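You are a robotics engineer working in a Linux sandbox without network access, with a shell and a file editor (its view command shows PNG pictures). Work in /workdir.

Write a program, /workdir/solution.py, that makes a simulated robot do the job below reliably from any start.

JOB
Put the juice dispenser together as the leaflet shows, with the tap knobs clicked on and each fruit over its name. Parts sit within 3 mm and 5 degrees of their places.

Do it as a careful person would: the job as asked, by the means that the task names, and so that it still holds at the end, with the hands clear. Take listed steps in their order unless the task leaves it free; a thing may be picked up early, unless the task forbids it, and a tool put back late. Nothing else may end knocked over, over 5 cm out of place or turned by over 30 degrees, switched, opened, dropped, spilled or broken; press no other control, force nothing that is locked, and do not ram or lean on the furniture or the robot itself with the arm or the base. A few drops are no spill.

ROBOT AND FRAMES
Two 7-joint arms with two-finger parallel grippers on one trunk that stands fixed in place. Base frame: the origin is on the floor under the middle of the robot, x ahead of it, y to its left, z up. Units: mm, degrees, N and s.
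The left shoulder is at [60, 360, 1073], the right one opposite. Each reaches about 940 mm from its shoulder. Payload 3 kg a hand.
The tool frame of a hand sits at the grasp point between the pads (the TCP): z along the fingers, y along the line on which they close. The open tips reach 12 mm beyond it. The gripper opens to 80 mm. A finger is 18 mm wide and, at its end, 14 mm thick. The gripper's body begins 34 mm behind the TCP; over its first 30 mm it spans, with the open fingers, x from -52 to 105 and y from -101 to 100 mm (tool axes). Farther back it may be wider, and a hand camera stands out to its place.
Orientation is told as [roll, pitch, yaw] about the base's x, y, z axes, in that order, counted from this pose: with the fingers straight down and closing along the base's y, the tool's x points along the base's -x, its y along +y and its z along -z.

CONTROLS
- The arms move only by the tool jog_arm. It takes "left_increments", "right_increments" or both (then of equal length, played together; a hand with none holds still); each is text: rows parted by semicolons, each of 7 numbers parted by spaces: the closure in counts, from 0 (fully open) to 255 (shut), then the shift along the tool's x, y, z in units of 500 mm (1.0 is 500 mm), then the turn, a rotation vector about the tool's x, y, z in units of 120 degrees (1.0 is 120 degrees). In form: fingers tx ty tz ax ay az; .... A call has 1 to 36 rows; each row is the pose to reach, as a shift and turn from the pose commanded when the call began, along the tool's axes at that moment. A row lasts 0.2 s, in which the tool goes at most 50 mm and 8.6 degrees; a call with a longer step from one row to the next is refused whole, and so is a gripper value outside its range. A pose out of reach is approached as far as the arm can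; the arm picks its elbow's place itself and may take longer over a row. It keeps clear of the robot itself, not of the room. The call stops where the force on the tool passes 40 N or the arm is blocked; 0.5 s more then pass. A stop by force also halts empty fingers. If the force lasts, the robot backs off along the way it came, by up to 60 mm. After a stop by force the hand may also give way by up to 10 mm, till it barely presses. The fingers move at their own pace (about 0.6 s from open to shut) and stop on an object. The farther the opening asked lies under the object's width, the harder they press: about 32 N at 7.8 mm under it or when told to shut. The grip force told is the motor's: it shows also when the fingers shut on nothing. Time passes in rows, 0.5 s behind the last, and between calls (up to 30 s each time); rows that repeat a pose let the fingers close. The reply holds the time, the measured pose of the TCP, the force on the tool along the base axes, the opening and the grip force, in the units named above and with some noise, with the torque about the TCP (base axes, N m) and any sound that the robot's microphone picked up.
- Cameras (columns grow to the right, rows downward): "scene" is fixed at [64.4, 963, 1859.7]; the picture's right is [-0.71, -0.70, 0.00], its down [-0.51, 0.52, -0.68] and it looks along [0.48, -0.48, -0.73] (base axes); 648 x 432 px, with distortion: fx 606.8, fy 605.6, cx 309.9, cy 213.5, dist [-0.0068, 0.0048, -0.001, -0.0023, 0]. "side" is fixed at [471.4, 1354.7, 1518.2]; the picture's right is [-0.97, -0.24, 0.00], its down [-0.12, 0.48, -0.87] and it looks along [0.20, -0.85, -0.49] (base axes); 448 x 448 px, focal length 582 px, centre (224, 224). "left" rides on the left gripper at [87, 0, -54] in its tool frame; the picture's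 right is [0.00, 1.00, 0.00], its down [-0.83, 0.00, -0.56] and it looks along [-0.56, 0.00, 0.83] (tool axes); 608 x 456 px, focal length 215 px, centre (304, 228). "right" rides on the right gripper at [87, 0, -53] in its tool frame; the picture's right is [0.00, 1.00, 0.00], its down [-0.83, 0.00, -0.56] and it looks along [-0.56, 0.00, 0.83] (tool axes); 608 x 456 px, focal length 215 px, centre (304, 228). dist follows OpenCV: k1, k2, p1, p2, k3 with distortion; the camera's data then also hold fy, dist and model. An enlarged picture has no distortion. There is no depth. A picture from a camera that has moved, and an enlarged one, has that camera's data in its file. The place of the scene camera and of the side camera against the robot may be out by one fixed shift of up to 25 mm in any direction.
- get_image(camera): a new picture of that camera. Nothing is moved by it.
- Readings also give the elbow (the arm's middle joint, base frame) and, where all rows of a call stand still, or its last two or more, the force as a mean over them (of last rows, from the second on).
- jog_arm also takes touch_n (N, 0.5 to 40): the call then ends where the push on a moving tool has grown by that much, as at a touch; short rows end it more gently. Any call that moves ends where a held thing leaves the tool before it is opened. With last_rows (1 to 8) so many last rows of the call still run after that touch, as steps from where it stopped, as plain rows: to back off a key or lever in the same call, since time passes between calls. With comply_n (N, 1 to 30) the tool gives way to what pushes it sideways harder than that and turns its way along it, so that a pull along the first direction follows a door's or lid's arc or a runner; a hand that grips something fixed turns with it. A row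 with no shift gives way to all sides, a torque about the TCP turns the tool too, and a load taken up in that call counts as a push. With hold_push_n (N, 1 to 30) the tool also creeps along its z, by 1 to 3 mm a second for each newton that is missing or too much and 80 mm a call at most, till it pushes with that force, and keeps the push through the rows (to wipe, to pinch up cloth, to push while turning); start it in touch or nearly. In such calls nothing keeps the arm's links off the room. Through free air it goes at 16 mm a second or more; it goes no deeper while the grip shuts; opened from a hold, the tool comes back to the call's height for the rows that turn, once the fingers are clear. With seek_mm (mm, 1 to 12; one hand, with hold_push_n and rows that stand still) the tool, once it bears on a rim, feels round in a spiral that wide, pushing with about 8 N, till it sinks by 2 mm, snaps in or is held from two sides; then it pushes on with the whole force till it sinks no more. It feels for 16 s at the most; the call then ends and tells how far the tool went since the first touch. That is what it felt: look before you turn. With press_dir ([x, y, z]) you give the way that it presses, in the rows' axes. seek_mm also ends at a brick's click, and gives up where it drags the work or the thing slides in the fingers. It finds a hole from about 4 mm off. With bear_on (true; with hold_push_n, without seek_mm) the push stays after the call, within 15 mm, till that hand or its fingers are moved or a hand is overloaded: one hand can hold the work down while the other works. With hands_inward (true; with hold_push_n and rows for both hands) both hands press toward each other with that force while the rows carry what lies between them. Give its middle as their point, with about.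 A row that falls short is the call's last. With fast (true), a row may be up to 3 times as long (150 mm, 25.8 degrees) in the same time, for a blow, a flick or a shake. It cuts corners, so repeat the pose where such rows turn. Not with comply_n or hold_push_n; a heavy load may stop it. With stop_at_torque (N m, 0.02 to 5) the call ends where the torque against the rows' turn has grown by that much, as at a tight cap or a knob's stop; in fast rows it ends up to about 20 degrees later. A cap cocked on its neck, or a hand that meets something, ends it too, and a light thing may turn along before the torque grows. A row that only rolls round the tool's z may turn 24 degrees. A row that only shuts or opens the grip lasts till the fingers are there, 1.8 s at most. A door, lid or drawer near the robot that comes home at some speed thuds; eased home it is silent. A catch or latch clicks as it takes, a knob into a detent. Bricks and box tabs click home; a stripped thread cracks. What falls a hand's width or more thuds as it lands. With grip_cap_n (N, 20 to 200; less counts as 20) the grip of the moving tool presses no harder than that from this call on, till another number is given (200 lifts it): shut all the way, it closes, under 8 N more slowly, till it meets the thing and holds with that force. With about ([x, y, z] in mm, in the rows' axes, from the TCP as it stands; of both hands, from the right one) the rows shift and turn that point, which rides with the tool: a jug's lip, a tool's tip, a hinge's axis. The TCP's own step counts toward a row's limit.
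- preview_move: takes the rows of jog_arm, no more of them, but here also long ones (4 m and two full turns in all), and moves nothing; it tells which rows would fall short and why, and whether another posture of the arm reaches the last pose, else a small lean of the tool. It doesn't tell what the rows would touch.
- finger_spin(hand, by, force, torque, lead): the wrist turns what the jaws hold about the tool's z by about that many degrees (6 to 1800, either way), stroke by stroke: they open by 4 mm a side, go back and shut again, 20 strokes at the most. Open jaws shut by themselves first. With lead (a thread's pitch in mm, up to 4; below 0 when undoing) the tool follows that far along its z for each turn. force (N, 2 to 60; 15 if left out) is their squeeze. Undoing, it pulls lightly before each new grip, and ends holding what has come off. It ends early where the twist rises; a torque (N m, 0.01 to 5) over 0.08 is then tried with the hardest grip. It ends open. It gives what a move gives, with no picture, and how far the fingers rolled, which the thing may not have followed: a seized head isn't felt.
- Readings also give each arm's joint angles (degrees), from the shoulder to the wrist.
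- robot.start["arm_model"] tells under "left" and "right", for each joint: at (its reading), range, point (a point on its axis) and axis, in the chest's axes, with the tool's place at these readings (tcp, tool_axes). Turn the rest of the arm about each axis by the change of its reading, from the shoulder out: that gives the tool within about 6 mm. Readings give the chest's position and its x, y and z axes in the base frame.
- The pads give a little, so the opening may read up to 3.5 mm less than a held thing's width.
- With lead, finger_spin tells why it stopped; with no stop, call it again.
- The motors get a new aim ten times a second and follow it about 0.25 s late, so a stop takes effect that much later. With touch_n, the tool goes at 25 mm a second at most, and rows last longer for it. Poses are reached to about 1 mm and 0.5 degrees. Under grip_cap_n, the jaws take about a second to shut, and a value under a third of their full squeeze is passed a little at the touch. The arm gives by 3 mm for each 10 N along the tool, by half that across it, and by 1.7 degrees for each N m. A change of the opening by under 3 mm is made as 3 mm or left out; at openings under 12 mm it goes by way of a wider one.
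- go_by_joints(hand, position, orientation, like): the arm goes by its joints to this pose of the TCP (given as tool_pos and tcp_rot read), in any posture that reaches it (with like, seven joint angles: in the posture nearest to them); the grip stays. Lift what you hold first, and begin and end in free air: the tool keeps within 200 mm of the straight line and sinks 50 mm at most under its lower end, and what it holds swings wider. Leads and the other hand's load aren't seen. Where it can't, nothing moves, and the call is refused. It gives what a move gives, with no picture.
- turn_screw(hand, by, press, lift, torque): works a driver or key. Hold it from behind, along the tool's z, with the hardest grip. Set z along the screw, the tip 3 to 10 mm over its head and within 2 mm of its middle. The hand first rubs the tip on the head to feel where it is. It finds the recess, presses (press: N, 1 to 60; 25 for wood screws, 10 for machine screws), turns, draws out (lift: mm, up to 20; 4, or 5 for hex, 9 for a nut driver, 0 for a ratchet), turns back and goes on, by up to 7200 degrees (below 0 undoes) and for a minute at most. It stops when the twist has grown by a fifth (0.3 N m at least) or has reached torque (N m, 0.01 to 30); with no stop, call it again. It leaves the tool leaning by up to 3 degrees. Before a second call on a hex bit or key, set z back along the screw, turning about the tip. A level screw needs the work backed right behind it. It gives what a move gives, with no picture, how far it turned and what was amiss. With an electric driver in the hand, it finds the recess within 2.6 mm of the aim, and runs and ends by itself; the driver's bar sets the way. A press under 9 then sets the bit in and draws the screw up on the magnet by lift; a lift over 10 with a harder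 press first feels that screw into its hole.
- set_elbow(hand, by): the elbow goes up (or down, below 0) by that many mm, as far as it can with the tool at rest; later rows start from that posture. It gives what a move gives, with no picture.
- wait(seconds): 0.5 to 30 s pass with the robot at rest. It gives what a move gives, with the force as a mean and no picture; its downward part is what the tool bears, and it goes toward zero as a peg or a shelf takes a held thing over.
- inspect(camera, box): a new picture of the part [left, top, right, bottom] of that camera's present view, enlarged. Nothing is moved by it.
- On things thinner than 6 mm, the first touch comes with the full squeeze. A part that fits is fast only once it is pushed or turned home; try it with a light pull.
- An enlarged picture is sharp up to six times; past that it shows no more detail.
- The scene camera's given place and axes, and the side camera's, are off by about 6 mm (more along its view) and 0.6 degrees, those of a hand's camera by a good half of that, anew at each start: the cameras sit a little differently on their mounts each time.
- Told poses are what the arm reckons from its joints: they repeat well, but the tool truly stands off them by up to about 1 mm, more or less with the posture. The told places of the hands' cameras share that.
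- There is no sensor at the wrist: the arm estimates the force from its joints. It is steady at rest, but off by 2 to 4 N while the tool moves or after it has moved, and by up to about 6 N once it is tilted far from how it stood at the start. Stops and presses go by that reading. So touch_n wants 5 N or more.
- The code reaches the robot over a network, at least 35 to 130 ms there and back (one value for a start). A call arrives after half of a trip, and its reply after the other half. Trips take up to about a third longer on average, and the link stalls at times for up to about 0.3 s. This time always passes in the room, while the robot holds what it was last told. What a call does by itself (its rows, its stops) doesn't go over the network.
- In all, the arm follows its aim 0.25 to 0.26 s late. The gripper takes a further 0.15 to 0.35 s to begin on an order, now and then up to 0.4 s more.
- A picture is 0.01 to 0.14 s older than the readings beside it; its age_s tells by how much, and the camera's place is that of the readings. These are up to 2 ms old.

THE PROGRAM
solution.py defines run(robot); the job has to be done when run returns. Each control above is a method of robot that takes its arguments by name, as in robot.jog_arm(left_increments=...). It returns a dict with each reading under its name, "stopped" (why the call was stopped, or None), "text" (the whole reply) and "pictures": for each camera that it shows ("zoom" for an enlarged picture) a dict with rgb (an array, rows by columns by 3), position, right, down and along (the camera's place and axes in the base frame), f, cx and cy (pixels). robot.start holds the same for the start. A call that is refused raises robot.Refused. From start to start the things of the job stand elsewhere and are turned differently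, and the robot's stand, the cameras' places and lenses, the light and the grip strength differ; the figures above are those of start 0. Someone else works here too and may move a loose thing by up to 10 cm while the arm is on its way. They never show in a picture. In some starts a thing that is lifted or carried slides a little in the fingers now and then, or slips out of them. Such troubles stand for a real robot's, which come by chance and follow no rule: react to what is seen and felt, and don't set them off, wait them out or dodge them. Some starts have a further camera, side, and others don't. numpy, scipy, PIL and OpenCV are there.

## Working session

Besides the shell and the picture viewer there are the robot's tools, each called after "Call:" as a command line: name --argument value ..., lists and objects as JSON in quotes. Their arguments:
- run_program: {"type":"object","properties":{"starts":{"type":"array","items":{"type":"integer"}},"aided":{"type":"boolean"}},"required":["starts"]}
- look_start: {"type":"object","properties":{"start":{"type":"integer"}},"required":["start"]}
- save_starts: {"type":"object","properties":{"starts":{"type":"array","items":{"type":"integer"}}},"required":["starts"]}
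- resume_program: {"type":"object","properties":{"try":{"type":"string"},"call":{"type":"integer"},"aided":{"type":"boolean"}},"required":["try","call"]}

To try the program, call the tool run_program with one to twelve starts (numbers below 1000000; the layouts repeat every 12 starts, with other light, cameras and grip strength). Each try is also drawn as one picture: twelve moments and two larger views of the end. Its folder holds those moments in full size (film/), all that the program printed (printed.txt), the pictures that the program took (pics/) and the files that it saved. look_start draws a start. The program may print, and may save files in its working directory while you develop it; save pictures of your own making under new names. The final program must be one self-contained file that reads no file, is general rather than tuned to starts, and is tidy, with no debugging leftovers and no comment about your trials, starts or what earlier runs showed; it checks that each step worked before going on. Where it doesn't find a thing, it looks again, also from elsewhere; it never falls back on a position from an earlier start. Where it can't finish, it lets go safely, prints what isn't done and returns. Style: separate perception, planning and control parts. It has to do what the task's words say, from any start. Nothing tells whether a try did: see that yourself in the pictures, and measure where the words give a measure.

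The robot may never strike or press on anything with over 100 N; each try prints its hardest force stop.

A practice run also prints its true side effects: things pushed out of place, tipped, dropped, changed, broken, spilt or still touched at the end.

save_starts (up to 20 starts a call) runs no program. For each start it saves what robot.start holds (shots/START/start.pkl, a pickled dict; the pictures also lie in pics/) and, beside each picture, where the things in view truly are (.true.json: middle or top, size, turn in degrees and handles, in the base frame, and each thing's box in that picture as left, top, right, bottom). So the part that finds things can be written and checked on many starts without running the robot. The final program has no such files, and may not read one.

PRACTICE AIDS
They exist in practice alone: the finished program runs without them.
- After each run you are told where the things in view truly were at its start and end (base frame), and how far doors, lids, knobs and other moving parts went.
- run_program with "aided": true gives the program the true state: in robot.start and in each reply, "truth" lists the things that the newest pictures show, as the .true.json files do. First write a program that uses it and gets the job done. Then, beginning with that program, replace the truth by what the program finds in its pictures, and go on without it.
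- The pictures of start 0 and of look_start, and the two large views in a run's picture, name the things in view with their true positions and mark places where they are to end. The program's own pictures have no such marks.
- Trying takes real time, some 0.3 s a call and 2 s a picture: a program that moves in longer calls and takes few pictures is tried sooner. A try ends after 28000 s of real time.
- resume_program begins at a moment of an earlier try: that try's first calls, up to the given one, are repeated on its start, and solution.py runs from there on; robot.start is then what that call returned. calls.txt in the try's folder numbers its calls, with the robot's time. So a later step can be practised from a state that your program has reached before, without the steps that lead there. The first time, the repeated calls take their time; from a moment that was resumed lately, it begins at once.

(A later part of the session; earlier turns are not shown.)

```bash
cd /workdir && cat dev/src/10_geometry.py dev/src/20_models.py dev/src/30_edges.py
```

```text
"""Assemble the two-bowl juice dispenser in the order of its leaflet.

Lengths are in mm and angles in degrees; a pose is a 4 x 4 matrix in the robot's base frame.
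The file runs: geometry, part models, perception, planning, control, the job.
"""
import contextlib
import itertools
from dataclasses import dataclass, field, replace
from functools import cached_property, lru_cache

import cv2
import numpy as np
from scipy.optimize import least_squares
from scipy.spatial.transform import Rotation

# ======================================================================================
# Geometry
# ======================================================================================

UP = np.array([0.0, 0.0, 1.0])


def unit(v):
    return v / (np.linalg.norm(v, axis=-1, keepdims=True) + 1e-12)


def wrap(angle, period=360.0):
    return (angle + period / 2) % period - period / 2


def turn(axes, angles):
    return Rotation.from_euler(axes, angles, degrees=True).as_matrix()


def make_pose(position=(0, 0, 0), axes=None):
    pose = np.eye(4)
    pose[:3, 3] = position
    if axes is not None:
        pose[:3, :3] = axes
    return pose


def inverse(pose):
    return make_pose(-pose[:3, :3].T @ pose[:3, 3], pose[:3, :3].T)


def to_world(pose, points):
    return np.asarray(points, float) @ pose[:3, :3].T + pose[:3, 3]


def to_local(pose, points):
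    return (np.asarray(points, float) - pose[:3, 3]) @ pose[:3, :3]


def shifted(pose, offset):
    return make_pose(pose[:3, 3] + offset, pose[:3, :3])


def nudged(pose, step, frame):
    """The pose after a shift (step[:3]) and a turn (step[3:], radians) given in a frame."""
    return frame @ make_pose(step[:3], Rotation.from_rotvec(step[3:]).as_matrix()) @ inverse(frame) @ pose


def difference(pose, reference, frame):
    """The step that nudged() needs to take the reference to the pose."""
    change = inverse(frame) @ pose @ inverse(reference) @ frame
    return np.r_[change[:3, 3], Rotation.from_matrix(change[:3, :3]).as_rotvec()]


def is_upright(pose):
    return abs(pose[2, 2]) > 0.97


def azimuth(v):
    return np.degrees(np.arctan2(v[1], v[0]))


def angle_between(a, b):
    return np.degrees(np.arccos(np.clip(unit(a) @ unit(b), -1, 1)))


def lattice(*ticks):
    return np.stack(np.meshgrid(*ticks, indexing="ij"), -1).reshape(-1, len(ticks))


def slab_crossing(points, eye, low, high):
    """Where the sight lines from points (0) to the eye (1) enter and leave a box."""
    way = eye - points
    way = np.where(np.abs(way) < 1e-9, 1e-9, way)
    a, b = (low - points) / way, (high - points) / way
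    return np.maximum(np.minimum(a, b).max(1), 0), np.minimum(np.maximum(a, b).min(1), 1)


def line_samples(a, b, spacing):
    """Points along a straight edge, clear of its corners, with their tangents."""
    a, b = np.asarray(a, float), np.asarray(b, float)
    count = sample_count(np.linalg.norm(b - a), spacing)
    share = 0.05 + 0.9 * (np.arange(count) + 0.5) / max(count, 1)
    return np.hstack([a + share[:, None] * (b - a), np.tile(unit(b - a), (count, 1))])


def sample_count(length, spacing):
    return int(min(round(length / spacing), 90))


class Box:
    """A cuboid with its sides along the axes. Outline rows: point, tangent, on-silhouette flag."""

    def __init__(self, xs, ys, zs):
        self.low, self.high = np.sort(np.array([xs, ys, zs], float), axis=1).T

    def distance(self, points):
        gap = np.maximum(self.low - points, points - self.high)
        return np.linalg.norm(np.maximum(gap, 0), axis=-1) + np.minimum(gap.max(-1), 0)

    def hides(self, points, eye, grow):
        enter, leave = slab_crossing(points, eye, self.low - grow, self.high + grow)
        return enter < leave

    def outline(self, eye, spacing):
        rows = []
        bounds = np.array([self.low, self.high])
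        facing = np.array([eye < self.low, eye > self.high])
        for along, i, j in itertools.product(range(3), (0, 1), (0, 1)):
            p, q = (along + 1) % 3, (along + 2) % 3
            if facing[i, p] or facing[j, q]:
                ends = bounds.copy()
                ends[:, p], ends[:, q] = bounds[i, p], bounds[j, q]
                line = line_samples(*ends, spacing)
                rows.append(np.c_[line, np.full(len(line), facing[i, p] != facing[j, q])])
        return np.vstack(rows) if rows else np.zeros((0, 7))

    def skin(self, spacing):
        ticks = [np.linspace(a, b, int(np.ceil((b - a) / spacing)) + 1) for a, b in zip(self.low, self.high)]
        return np.vstack([lattice(*(t[[0, -1]] if k == face else t for k, t in enumerate(ticks)))
                          for face in range(3)])


class Lathe:
    """A solid of revolution about an upright axis; its (radius, height) profile runs anticlockwise."""

    CREASE = np.cos(np.radians(40))

    def __init__(self, profile, at=(0, 0), opaque=True):
        self.profile = np.array(profile, float)
        self.sides = np.roll(self.profile, -1, 0) - self.profile
        self.normals = unit(self.sides[:, ::-1] * [1, -1])
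        self.real = self.profile[:, 0] + np.roll(self.profile[:, 0], -1) > 0
        self.at = np.array([*at, 0.0])
        radius = self.profile[:, 0].max()
        self.low = self.at + [-radius, -radius, self.profile[:, 1].min()]
        self.high = self.at + [radius, radius, self.profile[:, 1].max()]
        self.opaque = opaque

    def distance(self, points):
        r = np.hypot(points[..., 0] - self.at[0], points[..., 1] - self.at[1])
        z = points[..., 2]
        nearest, inside = np.full(r.shape, np.inf), np.zeros(r.shape, bool)
        for (r0, z0), (dr, dz) in zip(self.profile[self.real], self.sides[self.real]):
            share = np.clip(((r - r0) * dr + (z - z0) * dz) / (dr * dr + dz * dz), 0, 1)
            nearest = np.minimum(nearest, np.hypot(r - r0 - share * dr, z - z0 - share * dz))
            if dz:
                inside ^= ((z0 > z) != (z0 + dz > z)) & (r < r0 + (z - z0) * dr / dz)
        return np.where(inside, -nearest, nearest)

    def hides(self, points, eye, grow):
        enter, leave = slab_crossing(points, eye, self.low - grow, self.high + grow)
        hidden = (enter < leave) & self.opaque
        if hidden.any():
            share = np.linspace(enter[hidden], leave[hidden], 24)[..., None]
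            hidden[hidden] = self.distance(points[hidden] + share * (eye - points[hidden])).min(0) < grow
        return hidden

    def ring(self, r, z, angles):
        return self.at + np.c_[r * np.cos(angles), r * np.sin(angles), np.full(len(angles), z)]

    def outline(self, eye, spacing):
        rows = []
        ex, ey, ez = eye - self.at
        for k, (r, z) in enumerate(self.profile):
            angles = np.linspace(0, 2 * np.pi, sample_count(2 * np.pi * r, spacing), endpoint=False)
            sight = np.c_[ex * np.cos(angles) + ey * np.sin(angles) - r, np.full(len(angles), ez - z)]
            before, after = sight @ self.normals[k - 1] > 0, sight @ self.normals[k] > 0
            creased = self.normals[k - 1] @ self.normals[k] < self.CREASE
            circle = np.c_[self.ring(r, z, angles), -np.sin(angles), np.cos(angles), 0 * angles, before != after]
            rows.append(circle[(before != after) | (creased & before)])
            dr, dz = self.sides[k]
            if self.real[k] and dz > 0:
                cosine = (r + (ez - z) * dr / dz) / (np.hypot(ex, ey) + 1e-9)
                if abs(cosine) < 0.98:
                    grazing = np.arctan2(ey, ex) + np.arccos(cosine) * np.array([-1, 1])
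                    for a, b in zip(self.ring(r, z, grazing), self.ring(r + dr, z + dz, grazing)):
                        line = line_samples(a, b, spacing)
                        rows.append(np.c_[line, np.ones(len(line))])
        return np.vstack(rows)

    def skin(self, spacing):
        rings = []
        for start, side in zip(self.profile[self.real], self.sides[self.real]):
            for share in np.arange(0, 1, 1 / np.ceil(np.linalg.norm(side) / spacing)):
                r, z = start + share * side
                count = int(2 * np.pi * r / spacing) + 4
                rings.append(self.ring(r, z, np.arange(count) * 2 * np.pi / count))
        return np.vstack(rings)


class Line:
    """A straight edge without a body."""

    def __init__(self, a, b):
        self.ends = a, b
        self.low, self.high = np.minimum(a, b), np.maximum(a, b)

    def outline(self, eye, spacing):
        line = line_samples(*self.ends, spacing)
        return np.c_[line, np.ones(len(line))]


class Ring:
    """A level, circular edge without a body."""

    def __init__(self, radius, height, at=(0, 0)):
        self.radius, self.centre = radius, np.array([*at, height], float)
        self.low, self.high = self.centre - [radius, radius, 0], self.centre + [radius, radius, 0]

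    def outline(self, eye, spacing):
        angles = np.linspace(0, 2 * np.pi, sample_count(2 * np.pi * self.radius, spacing), endpoint=False)
        spokes = np.c_[np.cos(angles), np.sin(angles), 0 * angles]
        return np.c_[self.centre + self.radius * spokes, np.cross(UP, spokes), np.ones(len(angles))]


class Shape:
    """A union of solids. Pictures show their edges, unless other edges are named."""

    def __init__(self, solids, edges=None):
        self.solids, self.edges = solids, edges or solids
        self.low = np.min([s.low for s in solids or edges], axis=0)
        self.high = np.max([s.high for s in solids or edges], axis=0)
        self.middle, self.span = (self.low + self.high) / 2, (self.high - self.low).max()

    def corners(self, margin=0):
        return lattice(*zip(self.low - margin, self.high + margin))

    def distance(self, points):
        return np.min([s.distance(points) for s in self.solids], axis=0)

    def hides(self, points, eye, grow):
        hidden = np.zeros(len(points), bool)
        for solid in self.solids:
            hidden |= solid.hides(points, eye, grow)
        return hidden

    def outline(self, eye, spacing):
        rows = np.vstack([edge.outline(eye, spacing) for edge in self.edges])
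        return rows[~self.hides(rows[:, :3], eye, -0.15)]

    @lru_cache(maxsize=None)
    def skin(self, spacing):
        return np.vstack([s.skin(spacing) for s in self.solids])


class Squashed:
    """The edges of a shape that is pressed together along one direction, to a share of its width."""

    def __init__(self, shape, direction, share):
        self.shape, self.middle = shape, shape.middle
        self.strain = np.eye(3) - (1 - share) * np.outer(direction, direction)

    def outline(self, eye, spacing):
        rows = self.shape.outline(np.linalg.solve(self.strain, eye), spacing)
        return np.c_[rows[:, :3] @ self.strain, rows[:, 3:6] @ self.strain, rows[:, 6]]
# ======================================================================================
# Models. A part's origin is under its middle; the base's is on the table between its posts.
# ======================================================================================

STATION = 72.0
TAP_AXIS = (-95.0, 0.0)
LABEL_MIDDLE = (-72.2, 82.5)
PAD_HALF_WIDTH, PAD_TIP, PAD_MIDDLE = 9.0, 12.0, 3.0
FULL_OPENING = 80.0
NOMINAL_MOUNT = make_pose([86.8, 0, -53.2], turn("YZ", [-34.23, 90]))


def base_shape():
    solids = [Box((-72.4, 72.4), (-145, 145), (124, 129.3)),
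              Box((-72.1, 71), (-144.4, 144.4), (0, 126)),
              Box((-162.7, -71), (-144.4, 144.4), (0, 5.5))]
    labels = []
    for y in (STATION, -STATION):
        solids.append(Lathe([(0, 129), (20, 129), (20, 173), (14, 180), (3, 180), (3, 195), (1.8, 196.5),
                             (0, 196.5)], (0, y)))
        solids.append(Box((-160, -156.5), (y - 30, y + 30), (5, 11.5)))
        for side in (1, -1):
            solids.append(Box((-160, -71), (y + side * 29, y + side * 32.5), (5, 11.5)))
            solids.append(Box((-72, -62), (y + side * 8.5, y + side * 13.5), (129, 140)))
        x, z = LABEL_MIDDLE
        corners = [(x, y + 42.55 * a, z + 25 * b) for a, b in ((1, 1), (1, -1), (-1, -1), (-1, 1))]
        labels += map(Line, corners, corners[1:] + corners[:1])
    return Shape(solids, solids + labels)


def pan_shape():
    solids, edges = [Box((-39.5, 39.5), (-27.5, 27.5), (0, 3))], []
    for side in (1, -1):
        solids += [Box((side * 39.5, side * 37.3), (-27.5, 27.5), (0, 21.4)),
                   Box((-39.5, 39.5), (side * 27.5, side * 25.3), (0, 21.4))]
        for x, y, z in ((39.55, 27.55, 21.5), (37.3, 25.3, 21.4), (39.55, 27.55, 0.7)):
            edges += [Line((side * x, -24, z), (side * x, 24, z)), Line((-37, side * y, z), (37, side * y, z))]
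    return Shape(solids, edges)


def grid_shape():
    sides = [Box((-36, 36), (side * 24, side * 21.7), (0, 28)) for side in (1, -1)]
    ends = [Box((end * 36, end * 33.7), (-22, 22), (12, 28)) for end in (1, -1)]
    slats = [Box((8.68 * k - 2, 8.68 * k + 2), (-22, 22), (22.5, 28)) for k in range(-3, 4)]
    return Shape(sides + ends + slats)


def paddle_shape():
    solids = [Lathe([(0, 31), (11, 31), (11, 49.5), (7, 54.5), (7, 97.5), (5, 100), (0, 100)])]
    for side, (inner, heights) in itertools.product((1, -1), [(10, (34, 46)), (24, (0, 35))]):
        radial = (side * inner, side * 36)
        solids += [Box(radial, (-1.5, 1.5), heights), Box((-1.5, 1.5), radial, heights)]
    return Shape(solids)


def bowl_shape():
    glass = Lathe([(28, 0), (60, 0), (60, 125), (57, 125), (57, 6), (28, 6)], opaque=False)
    tap = [Lathe([(6.8, 0), (13, 0), (13, 44), (8.3, 44), (6.8, 42.5)], TAP_AXIS), Box((-84, -59), (-6, 6), (0, 22))]
    return Shape([glass] + tap, [Ring(60.7, 123.3), Ring(57.9, 123.3), Ring(60, 5), Ring(28, 6)] + tap)


def turned(*profile):
    return Shape([Lathe(profile)])


@lru_cache(maxsize=None)
def jaws_shape(opening):
    """Palm and fingers in the tool frame."""
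    solids = [Box((-22, 22), (-102, 102), (-70, -34))]
    for side in (1, -1):
        inner = opening / 2
        solids += [Box((-PAD_HALF_WIDTH, PAD_HALF_WIDTH), (side * inner, side * (inner + 14.5)), (-7, PAD_TIP)),
                   Box((-10, 10), (side * (inner + 8), side * (inner + 21)), (-16, -7)),
                   Box((-11, 11), (side * (inner + 10), side * (inner + 27)), (-34, -16))]
    return Shape(solids)


@lru_cache(maxsize=None)
def hand_shape(opening):
    """The jaws with the gripper's body, its camera and the last link."""
    return Shape(jaws_shape(opening).solids + [
        Box((-31, 31), (-102, 102), (-118, -70)), Box((-52, -31), (-17, 17), (-84, -46)),
        Box((72, 112), (-15, 15), (-90, -47)), Box((22, 76), (-12, 12), (-110, -62)),
        Lathe([(0, -300), (48, -300), (48, -150), (92, -150), (92, -118), (0, -118)])])


def pad_edges():
    """The dark pads' borders as the hand's own camera sees them with the jaws wide open."""
    edges = []
    for side in (1, -1):
        edges += [Line((9.4, side * 49.25, -5.2), (9.4, side * 49.25, 9.8)),
                  Line((9.4, side * 48.15, -5.3), (-8.2, side * 48.15, -5.3)),
                  Line((-8.2, side * 40.5, -5.3), (-8.2, side * 48, -5.3))]
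    return Shape([], edges)


@dataclass(frozen=True)
class Hold:
    """A way to hold a part: the jaws close on this width, with their tips this high above its foot.

    They may stand off its axis, aside (as they close) or along (across that); cost ranks the holds.
    """

    width: float
    tip: float
    aside: float = 0
    along: float = 0
    cost: float = 0

    def opening(self, play):
        return max(self.width + 2 * play, 14)


@dataclass(eq=False)
class Kind:
    """One sort of thing: how it looks, how it is held, and how it goes into its place.

    period: the turn about its axis after which it is the same again (0 if it is round)
    stand: how high it stands in a block's hole, if it comes in one
    seat: its place, from the foot of its station's post at table level
    entry: how far above the seat it can first touch; press: the push that seats it, in N
    twist: how far it is turned to and fro while it is pushed in
    halt: how far above the seat the fingers must take a new grip, for the palm to clear the post
    tight: it is a push fit; soft: it squashes in a firm grip
    """

    name: str
    shape: Shape
    colour: str
    holds: list = ()
    count: int = 2
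    period: float = 0
    stand: float = 0
    seat: tuple = ()
    entry: float = 0
    press: float = 8
    twist: float = 0
    halt: float = 0
    tight: bool = False
    soft: bool = False


PADS = pad_edges()
TAP = Shape([], [Ring(13, 44, TAP_AXIS), Ring(6.8, 42.5, TAP_AXIS)])
GRID_FRAME = Shape([Box((-36, 36), (-24, 24), (27.9, 28))])
BASE = Kind("base", base_shape(), "white", count=1, period=360)
BLOCK = Kind("block", Shape([Box((-42, 42), (-16, 16), (0, 36))]), "brown", period=180)
PAN = Kind("drip pan", pan_shape(), "dark",
           [Hold(56, 8.5), Hold(56, 8.5, along=14, cost=0.6), Hold(2.5, 8.5, aside=26.7, cost=2.5),
            Hold(2.5, 8.5, aside=26.7, along=14, cost=3)], period=180, seat=(-115, 0, 6), entry=6)
GRID = Kind("drip grid", grid_shape(), "white", [Hold(48, 20), Hold(48, 20, along=12, cost=1)],
            period=180, seat=(-115, 0, 10), entry=18)
SEAL = Kind("seal", turned((21.3, 0), (26.5, 0), (28, 1.5), (28, 10), (26, 12), (21.8, 12), (20.3, 10.5),
                           (20.3, 1.5)), "blue", [Hold(55.5, 1.5)],
            seat=(0, 0, 130), entry=50, press=26, twist=7, halt=26, tight=True, soft=True)
BEARING = Kind("bearing", turned((4.3, 0), (6.2, 0), (7, 0.8), (7, 14.7), (6, 16), (4.3, 16), (3.2, 14.8),
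                                 (3.2, 1.2)), "black", [Hold(13.5, 2.5), Hold(13.5, 7.5, cost=1.5)],
               seat=(0, 0, 180), entry=17, press=28, twist=7, tight=True)
BOWL = Kind("bowl", bowl_shape(), "clear", [Hold(3, 103, aside=58.3)],
            period=360, seat=(0, 0, 130), entry=13, press=12)
PADDLE = Kind("paddle", paddle_shape(), "white", [Hold(13.5, 81), Hold(13.5, 87, cost=1.5)],
              period=90, seat=(0, 0, 149), entry=16, twist=5)
PISTON = Kind("piston", turned((0, 0), (5, 0), (6.6, 2), (6.6, 34), (11, 34), (11, 44.5), (3, 44.5), (3, 53.5),
                               (1.8, 55), (0, 55)), "steel", [Hold(21.5, 35.3)],
              stand=2, seat=(*TAP_AXIS, 140.7), entry=34, press=16, twist=4, tight=True)
KNOB = Kind("knob", turned((0, 0), (12, 0), (12, 11), (14, 13), (14, 21.2), (9.3, 25.3), (0, 25.5)), "red",
            [Hold(27.5, 6), Hold(27.5, 11, cost=1)], seat=(*TAP_AXIS, 186), entry=10, press=30, tight=True)
LID = Kind("lid", turned((0, 0), (52, 0), (56, 7), (62, 7), (62, 10), (15, 13), (15, 33), (7.3, 33), (5.35, 31),
                         (5.35, 15), (0, 15)), "dark", [Hold(29.5, 15), Hold(29.5, 20, cost=1)],
           seat=(0, 0, 248), entry=7)
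LIME = Kind("lime", turned((0, 0), (5, 0), (5, 18), (10, 18), (16.5, 24), (17.6, 36), (13.2, 45.3), (5, 50),
                           (0, 51)), "green", [Hold(34.5, 21)], count=1, stand=18,
            seat=(0, 0, 263), entry=18, twist=5)
MANGO = Kind("mango", turned((0, 0), (5, 0), (5, 18), (10, 18), (16.5, 25), (18.2, 39), (14, 52), (5, 58.5),
                             (0, 59)), "orange", [Hold(36, 24)], count=1, stand=18,
            seat=(0, 0, 263), entry=18, twist=5)

LEAFLET = [PAN, GRID, SEAL, BEARING, BOWL, PADDLE, PISTON, KNOB, LID]
CARRIERS = {GRID: PAN, PISTON: BOWL, KNOB: PISTON, MANGO: LID, LIME: LID}
SEARCH_ORDER = [LID, PAN, SEAL, KNOB, LIME, MANGO, BOWL, GRID, PADDLE, BLOCK, PISTON, BEARING]


@dataclass(eq=False)
class Thing:
    kind: Kind
    pose: np.ndarray
    fixed: bool = False

    @property
    def middle(self):
        return to_world(self.pose, self.kind.shape.middle)


@dataclass
class Load:
    """A part in a hand: how it is held, its pose in the tool frame, and where it was taken from."""

    kind: Kind
    hold: Hold
    grip: np.ndarray
    origin: np.ndarray
# ======================================================================================
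# Perception: pictures and edges
# ======================================================================================

COLOURS = dict(
    dark=[((-0.12, 0.12), (-0.25, 0.1), (0, 0.75)), ((-0.15, 0.3), (-0.3, 0.7), (0, 0.42))],
    black=[((-0.2, 0.4), (-0.3, 0.8), (0, 0.45))],
    white=[((-0.2, 0.14), (-0.25, 0.28), (0.6, 9))],
    clear=[((-9, 9), (-9, 9), (0, 9))],
    steel=[((-0.2, 0.4), (-0.25, 0.32), (0.2, 9))],
    brown=[((0.19, 0.45), (0.1, 0.7), (0.25, 1.1))],
    blue=[((-9, -0.12), (-9, -0.1), (0, 9))],
    red=[((0.55, 9), (-0.3, 0.7), (0, 9))],
    green=[((-9, -0.18), (0.55, 9), (0, 9))],
    orange=[((0.15, 0.65), (0.78, 9), (0.55, 9))])
VIVID = ("blue", "red", "green", "orange")


@dataclass
class Camera:
    """What is known of a hand's camera: its pose in the tool frame and how it shows grey."""

    mount: np.ndarray = field(default_factory=NOMINAL_MOUNT.copy)
    grey: np.ndarray = field(default_factory=lambda: np.array([180.0, 170.0, 158.0]))


class View:
    """A picture with its camera's pose (x right, y down, z along the view) and the hand in it."""

    def __init__(self, picture, camera, tool_position, opening):
        axes = Rotation.from_matrix(np.transpose([picture[key] for key in ("right", "down", "along")]))
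        self.tool = make_pose(tool_position, axes.as_matrix() @ NOMINAL_MOUNT[:3, :3].T)
        self.camera, self.opening = camera, round(opening)
        self.focal, self.centre = picture["f"], np.array([picture["cx"], picture["cy"]]) - 0.5
        self.rgb = cv2.GaussianBlur(np.asarray(picture["rgb"], np.float32), (0, 0), 0.8)
        self.size = np.array(self.rgb.shape[1::-1])

    @property
    def pose(self):
        return self.tool @ self.camera.mount

    @property
    def eye(self):
        return self.pose[:3, 3]

    def scale(self, point):
        """Pixels per millimetre at a point."""
        return self.focal / max(to_local(self.pose, point)[2], 60.0)

    def project(self, points):
        local = to_local(self.pose, points)
        return self.centre + self.focal * local[..., :2] / np.maximum(local[..., 2:], 1.0)

    def rays(self, pixels):
        flat = (np.asarray(pixels, float) - self.centre) / self.focal
        return unit(np.concatenate([flat, np.ones_like(flat[..., :1])], -1) @ self.pose[:3, :3].T)

    def on_level(self, pixels, height):
        rays = self.rays(pixels)
        return self.eye + rays * (height - self.eye[2]) / np.minimum(rays[..., 2:], -1e-3)

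    def covers(self, pixels, margin=0):
        return np.all((pixels >= margin) & (pixels <= self.size - 1 - margin), axis=-1)

    def hidden(self, points, blockers):
        """Which points lie behind the hand itself or one of the (shape, pose) blockers."""
        hidden = jaws_shape(self.opening).hides(to_local(self.tool, points), self.camera.mount[:3, 3], 0.8)
        for shape, pose in blockers:
            hidden |= shape.hides(to_local(pose, points), to_local(pose, self.eye), -0.3)
        return hidden

    @cached_property
    def grain(self):
        """Cosine and sine of twice the edge direction at each pixel, fading out where it is flat."""
        gx, gy = (cv2.Sobel(self.rgb, cv2.CV_32F, *order, scale=1 / 8) for order in ((1, 0), (0, 1)))
        xx, xy, yy = (cv2.GaussianBlur((a * b).sum(2), (0, 0), 1.0) for a, b in ((gx, gx), (gx, gy), (gy, gy)))
        return np.dstack([xx - yy, 2 * xy]) / (xx + yy + 60)[..., None]

    @cached_property
    def tints(self):
        """Log red/green, log green/blue and brightness at each pixel, against the camera's grey."""
        logs = np.log((self.rgb + 4) / self.camera.grey)
        return np.dstack([-np.diff(logs), self.rgb.max(2) / self.camera.grey.max()]).astype(np.float32)

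    def mask(self, colour):
        ranges = [cv2.inRange(self.tints, *np.transpose(limits).astype(float)) for limits in COLOURS[colour]]
        return np.any(ranges, axis=0).astype(np.float32)


def zoom_box(points):
    """The box in a hand camera's picture that takes in these points of the camera's frame."""
    size = np.array([608.0, 456.0])
    pixels = np.clip(size / 2 + 215 * points[:, :2] / np.maximum(points[:, 2:], 1), 0, size)
    half = size / 2 * np.clip(1.06 * (np.ptp(pixels, axis=0) / size).max(), 1 / 6, 1)
    middle = np.clip((pixels.min(0) + pixels.max(0)) / 2, half, size - half)
    return [int(round(x)) for x in (*(middle - half), *(middle + half))]


def sample(image, pixels, border=cv2.BORDER_CONSTANT):
    """Values of an image at a two-dimensional array of pixels."""
    pixels = np.asarray(pixels, np.float32)
    return cv2.remap(image, pixels[..., 0], pixels[..., 1], cv2.INTER_LINEAR, borderMode=border)


class Outline:
    """The edges of a posed shape that a view should show, and where they turn up in it."""

    GAP = 4.0

    def __init__(self, view, shape, pose, blockers=()):
        self.view = view
        self.scale = view.scale(to_world(pose, shape.middle))
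        rows = shape.outline(to_local(pose, view.eye), self.GAP / self.scale)
        points = to_world(pose, rows[:, :3])
        keep = view.covers(view.project(points), 3) & (to_local(view.pose, points)[:, 2] > 15)
        if shape is not PADS:
            keep[keep] = ~view.hidden(points[keep], blockers)
        self.points, self.outer = points[keep], rows[keep, 6] > 0
        self.shown = self.outer.sum() / max(rows[:, 6].sum(), 1)
        self.pixels = view.project(self.points)
        along = unit(view.project(self.points + 0.05 * rows[keep, 3:6] @ pose[:3, :3].T) - self.pixels)
        self.normals = along[:, ::-1] * [1, -1]

    def jacobian(self, frame):
        """How many pixels each edge moves along its normal for a step of nudged() in the frame."""
        local = to_local(self.view.pose, self.points)
        inward = -(self.normals * local[:, :2]).sum(1) / local[:, 2]
        slopes = np.c_[self.normals, inward] * self.view.focal / local[:, 2:]
        slopes = slopes @ self.view.pose[:3, :3].T @ frame[:3, :3]
        return np.hstack([slopes, np.cross(to_local(frame, self.points), slopes)])

    def match(self, reach):
        """Offset of the likeliest edge within reach pixels of each sample, and a weight for it."""
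        if not len(self.points):
            return np.zeros(0), np.zeros(0)
        across = np.arange(-reach - 2, reach + 3)
        colours = sample(self.view.rgb, self.pixels[:, None] + across[:, None] * self.normals[:, None],
                         cv2.BORDER_REPLICATE)
        strength = np.linalg.norm(colours[:, 2:] - colours[:, :-2], axis=2) / 2
        steps = across[2:-2]
        before, here, after = strength[:, :-2], strength[:, 1:-1], strength[:, 2:]
        merit = np.sqrt(here) * (here >= before) * (here >= after) * np.exp(-(steps / reach) ** 2)
        pick = (np.arange(len(merit)), merit.argmax(1))
        bend = np.minimum(before[pick] - 2 * here[pick] + after[pick], -1e-3)
        offsets = steps[pick[1]] + np.clip((before[pick] - after[pick]) / (2 * bend), -0.5, 0.5)
        return offsets, np.clip((here[pick] - 2.5) / 6, 0, 1) * (merit[pick] > 0)

    def support(self):
        """The share of the silhouette that lies on a like-directed edge of the picture."""
        if self.outer.sum() < 6:
            return 0.0
        slack = max(1.5, 0.5 * self.scale)
        offsets, weights = self.match(int(slack) + 2)
        nx, ny = self.normals.T
        grain = unit(sample(self.view.grain, [self.pixels + offsets[:, None] * self.normals])[0])
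        aligned = grain[:, 0] * (nx * nx - ny * ny) + grain[:, 1] * 2 * nx * ny > 0.7
        return ((np.abs(offsets) < slack) & (weights > 0.1) & aligned)[self.outer].mean()


def scan(view, shape, guess, reaches, blockers=(), frame=None):
    """Try poses within reach along and about a frame's axes; give the one best met by like-directed edges."""
    outline = Outline(view, shape, guess, blockers)
    if not len(outline.points):
        return guess
    frame = make_pose(to_world(guess, shape.middle)) if frame is None else frame
    ticks = np.linspace(-1, 1, (65, 31, 17)[np.count_nonzero(reaches) - 1])
    steps = lattice(*(ticks * reach if reach else [0] for reach in np.r_[reaches[:3], np.radians(reaches[3:])]))
    some = slice(None, None, len(outline.points) // 200 + 1)
    points = to_local(frame, outline.points[some]) @ Rotation.from_rotvec(-steps[:, 3:]).as_matrix()
    pixels = view.project(to_world(frame, points + steps[:, None, :3]))
    grain = cv2.GaussianBlur(view.grain, (0, 0), max(1.4 * max(reaches[:3]) * outline.scale / len(ticks), 1.0))
    nx, ny = outline.normals[some].T
    merit = (sample(grain, pixels) * np.c_[nx * nx - ny * ny, 2 * nx * ny]).sum((1, 2))
    return nudged(guess, steps[merit.argmax()], frame)


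def fit(views, shape, guess, spread, reach, blockers=(), frame=None):
    """Draw a pose onto the edges that lie within reach mm of its outline.

    spread gives how far it may plausibly shift along and turn about the frame's three axes.
    """
    frame = make_pose(to_world(guess, shape.middle)) if frame is None else frame
    firmness = 1 / np.maximum(np.r_[spread[:3], np.radians(spread[3:])], 1e-6) ** 2
    pose = guess
    for share in (1, 1, 0.6, 0.4, 0.25, 0):
        matrix, vector = np.diag(firmness), -firmness * difference(pose, guess, frame)
        for view in views:
            outline = Outline(view, shape, pose, blockers)
            pixels = int(max(share * reach, 0.5) * outline.scale) + 2
            offsets, weights = outline.match(pixels)
            weights = weights / (1 + (3 * offsets / pixels) ** 2) / max(1.0, 0.5 * outline.scale) ** 2
            jacobian = outline.jacobian(frame)
            matrix += jacobian.T @ (weights[:, None] * jacobian)
            vector += jacobian.T @ (weights * offsets)
        pose = nudged(pose, np.linalg.solve(matrix, vector), frame)
    return pose
```

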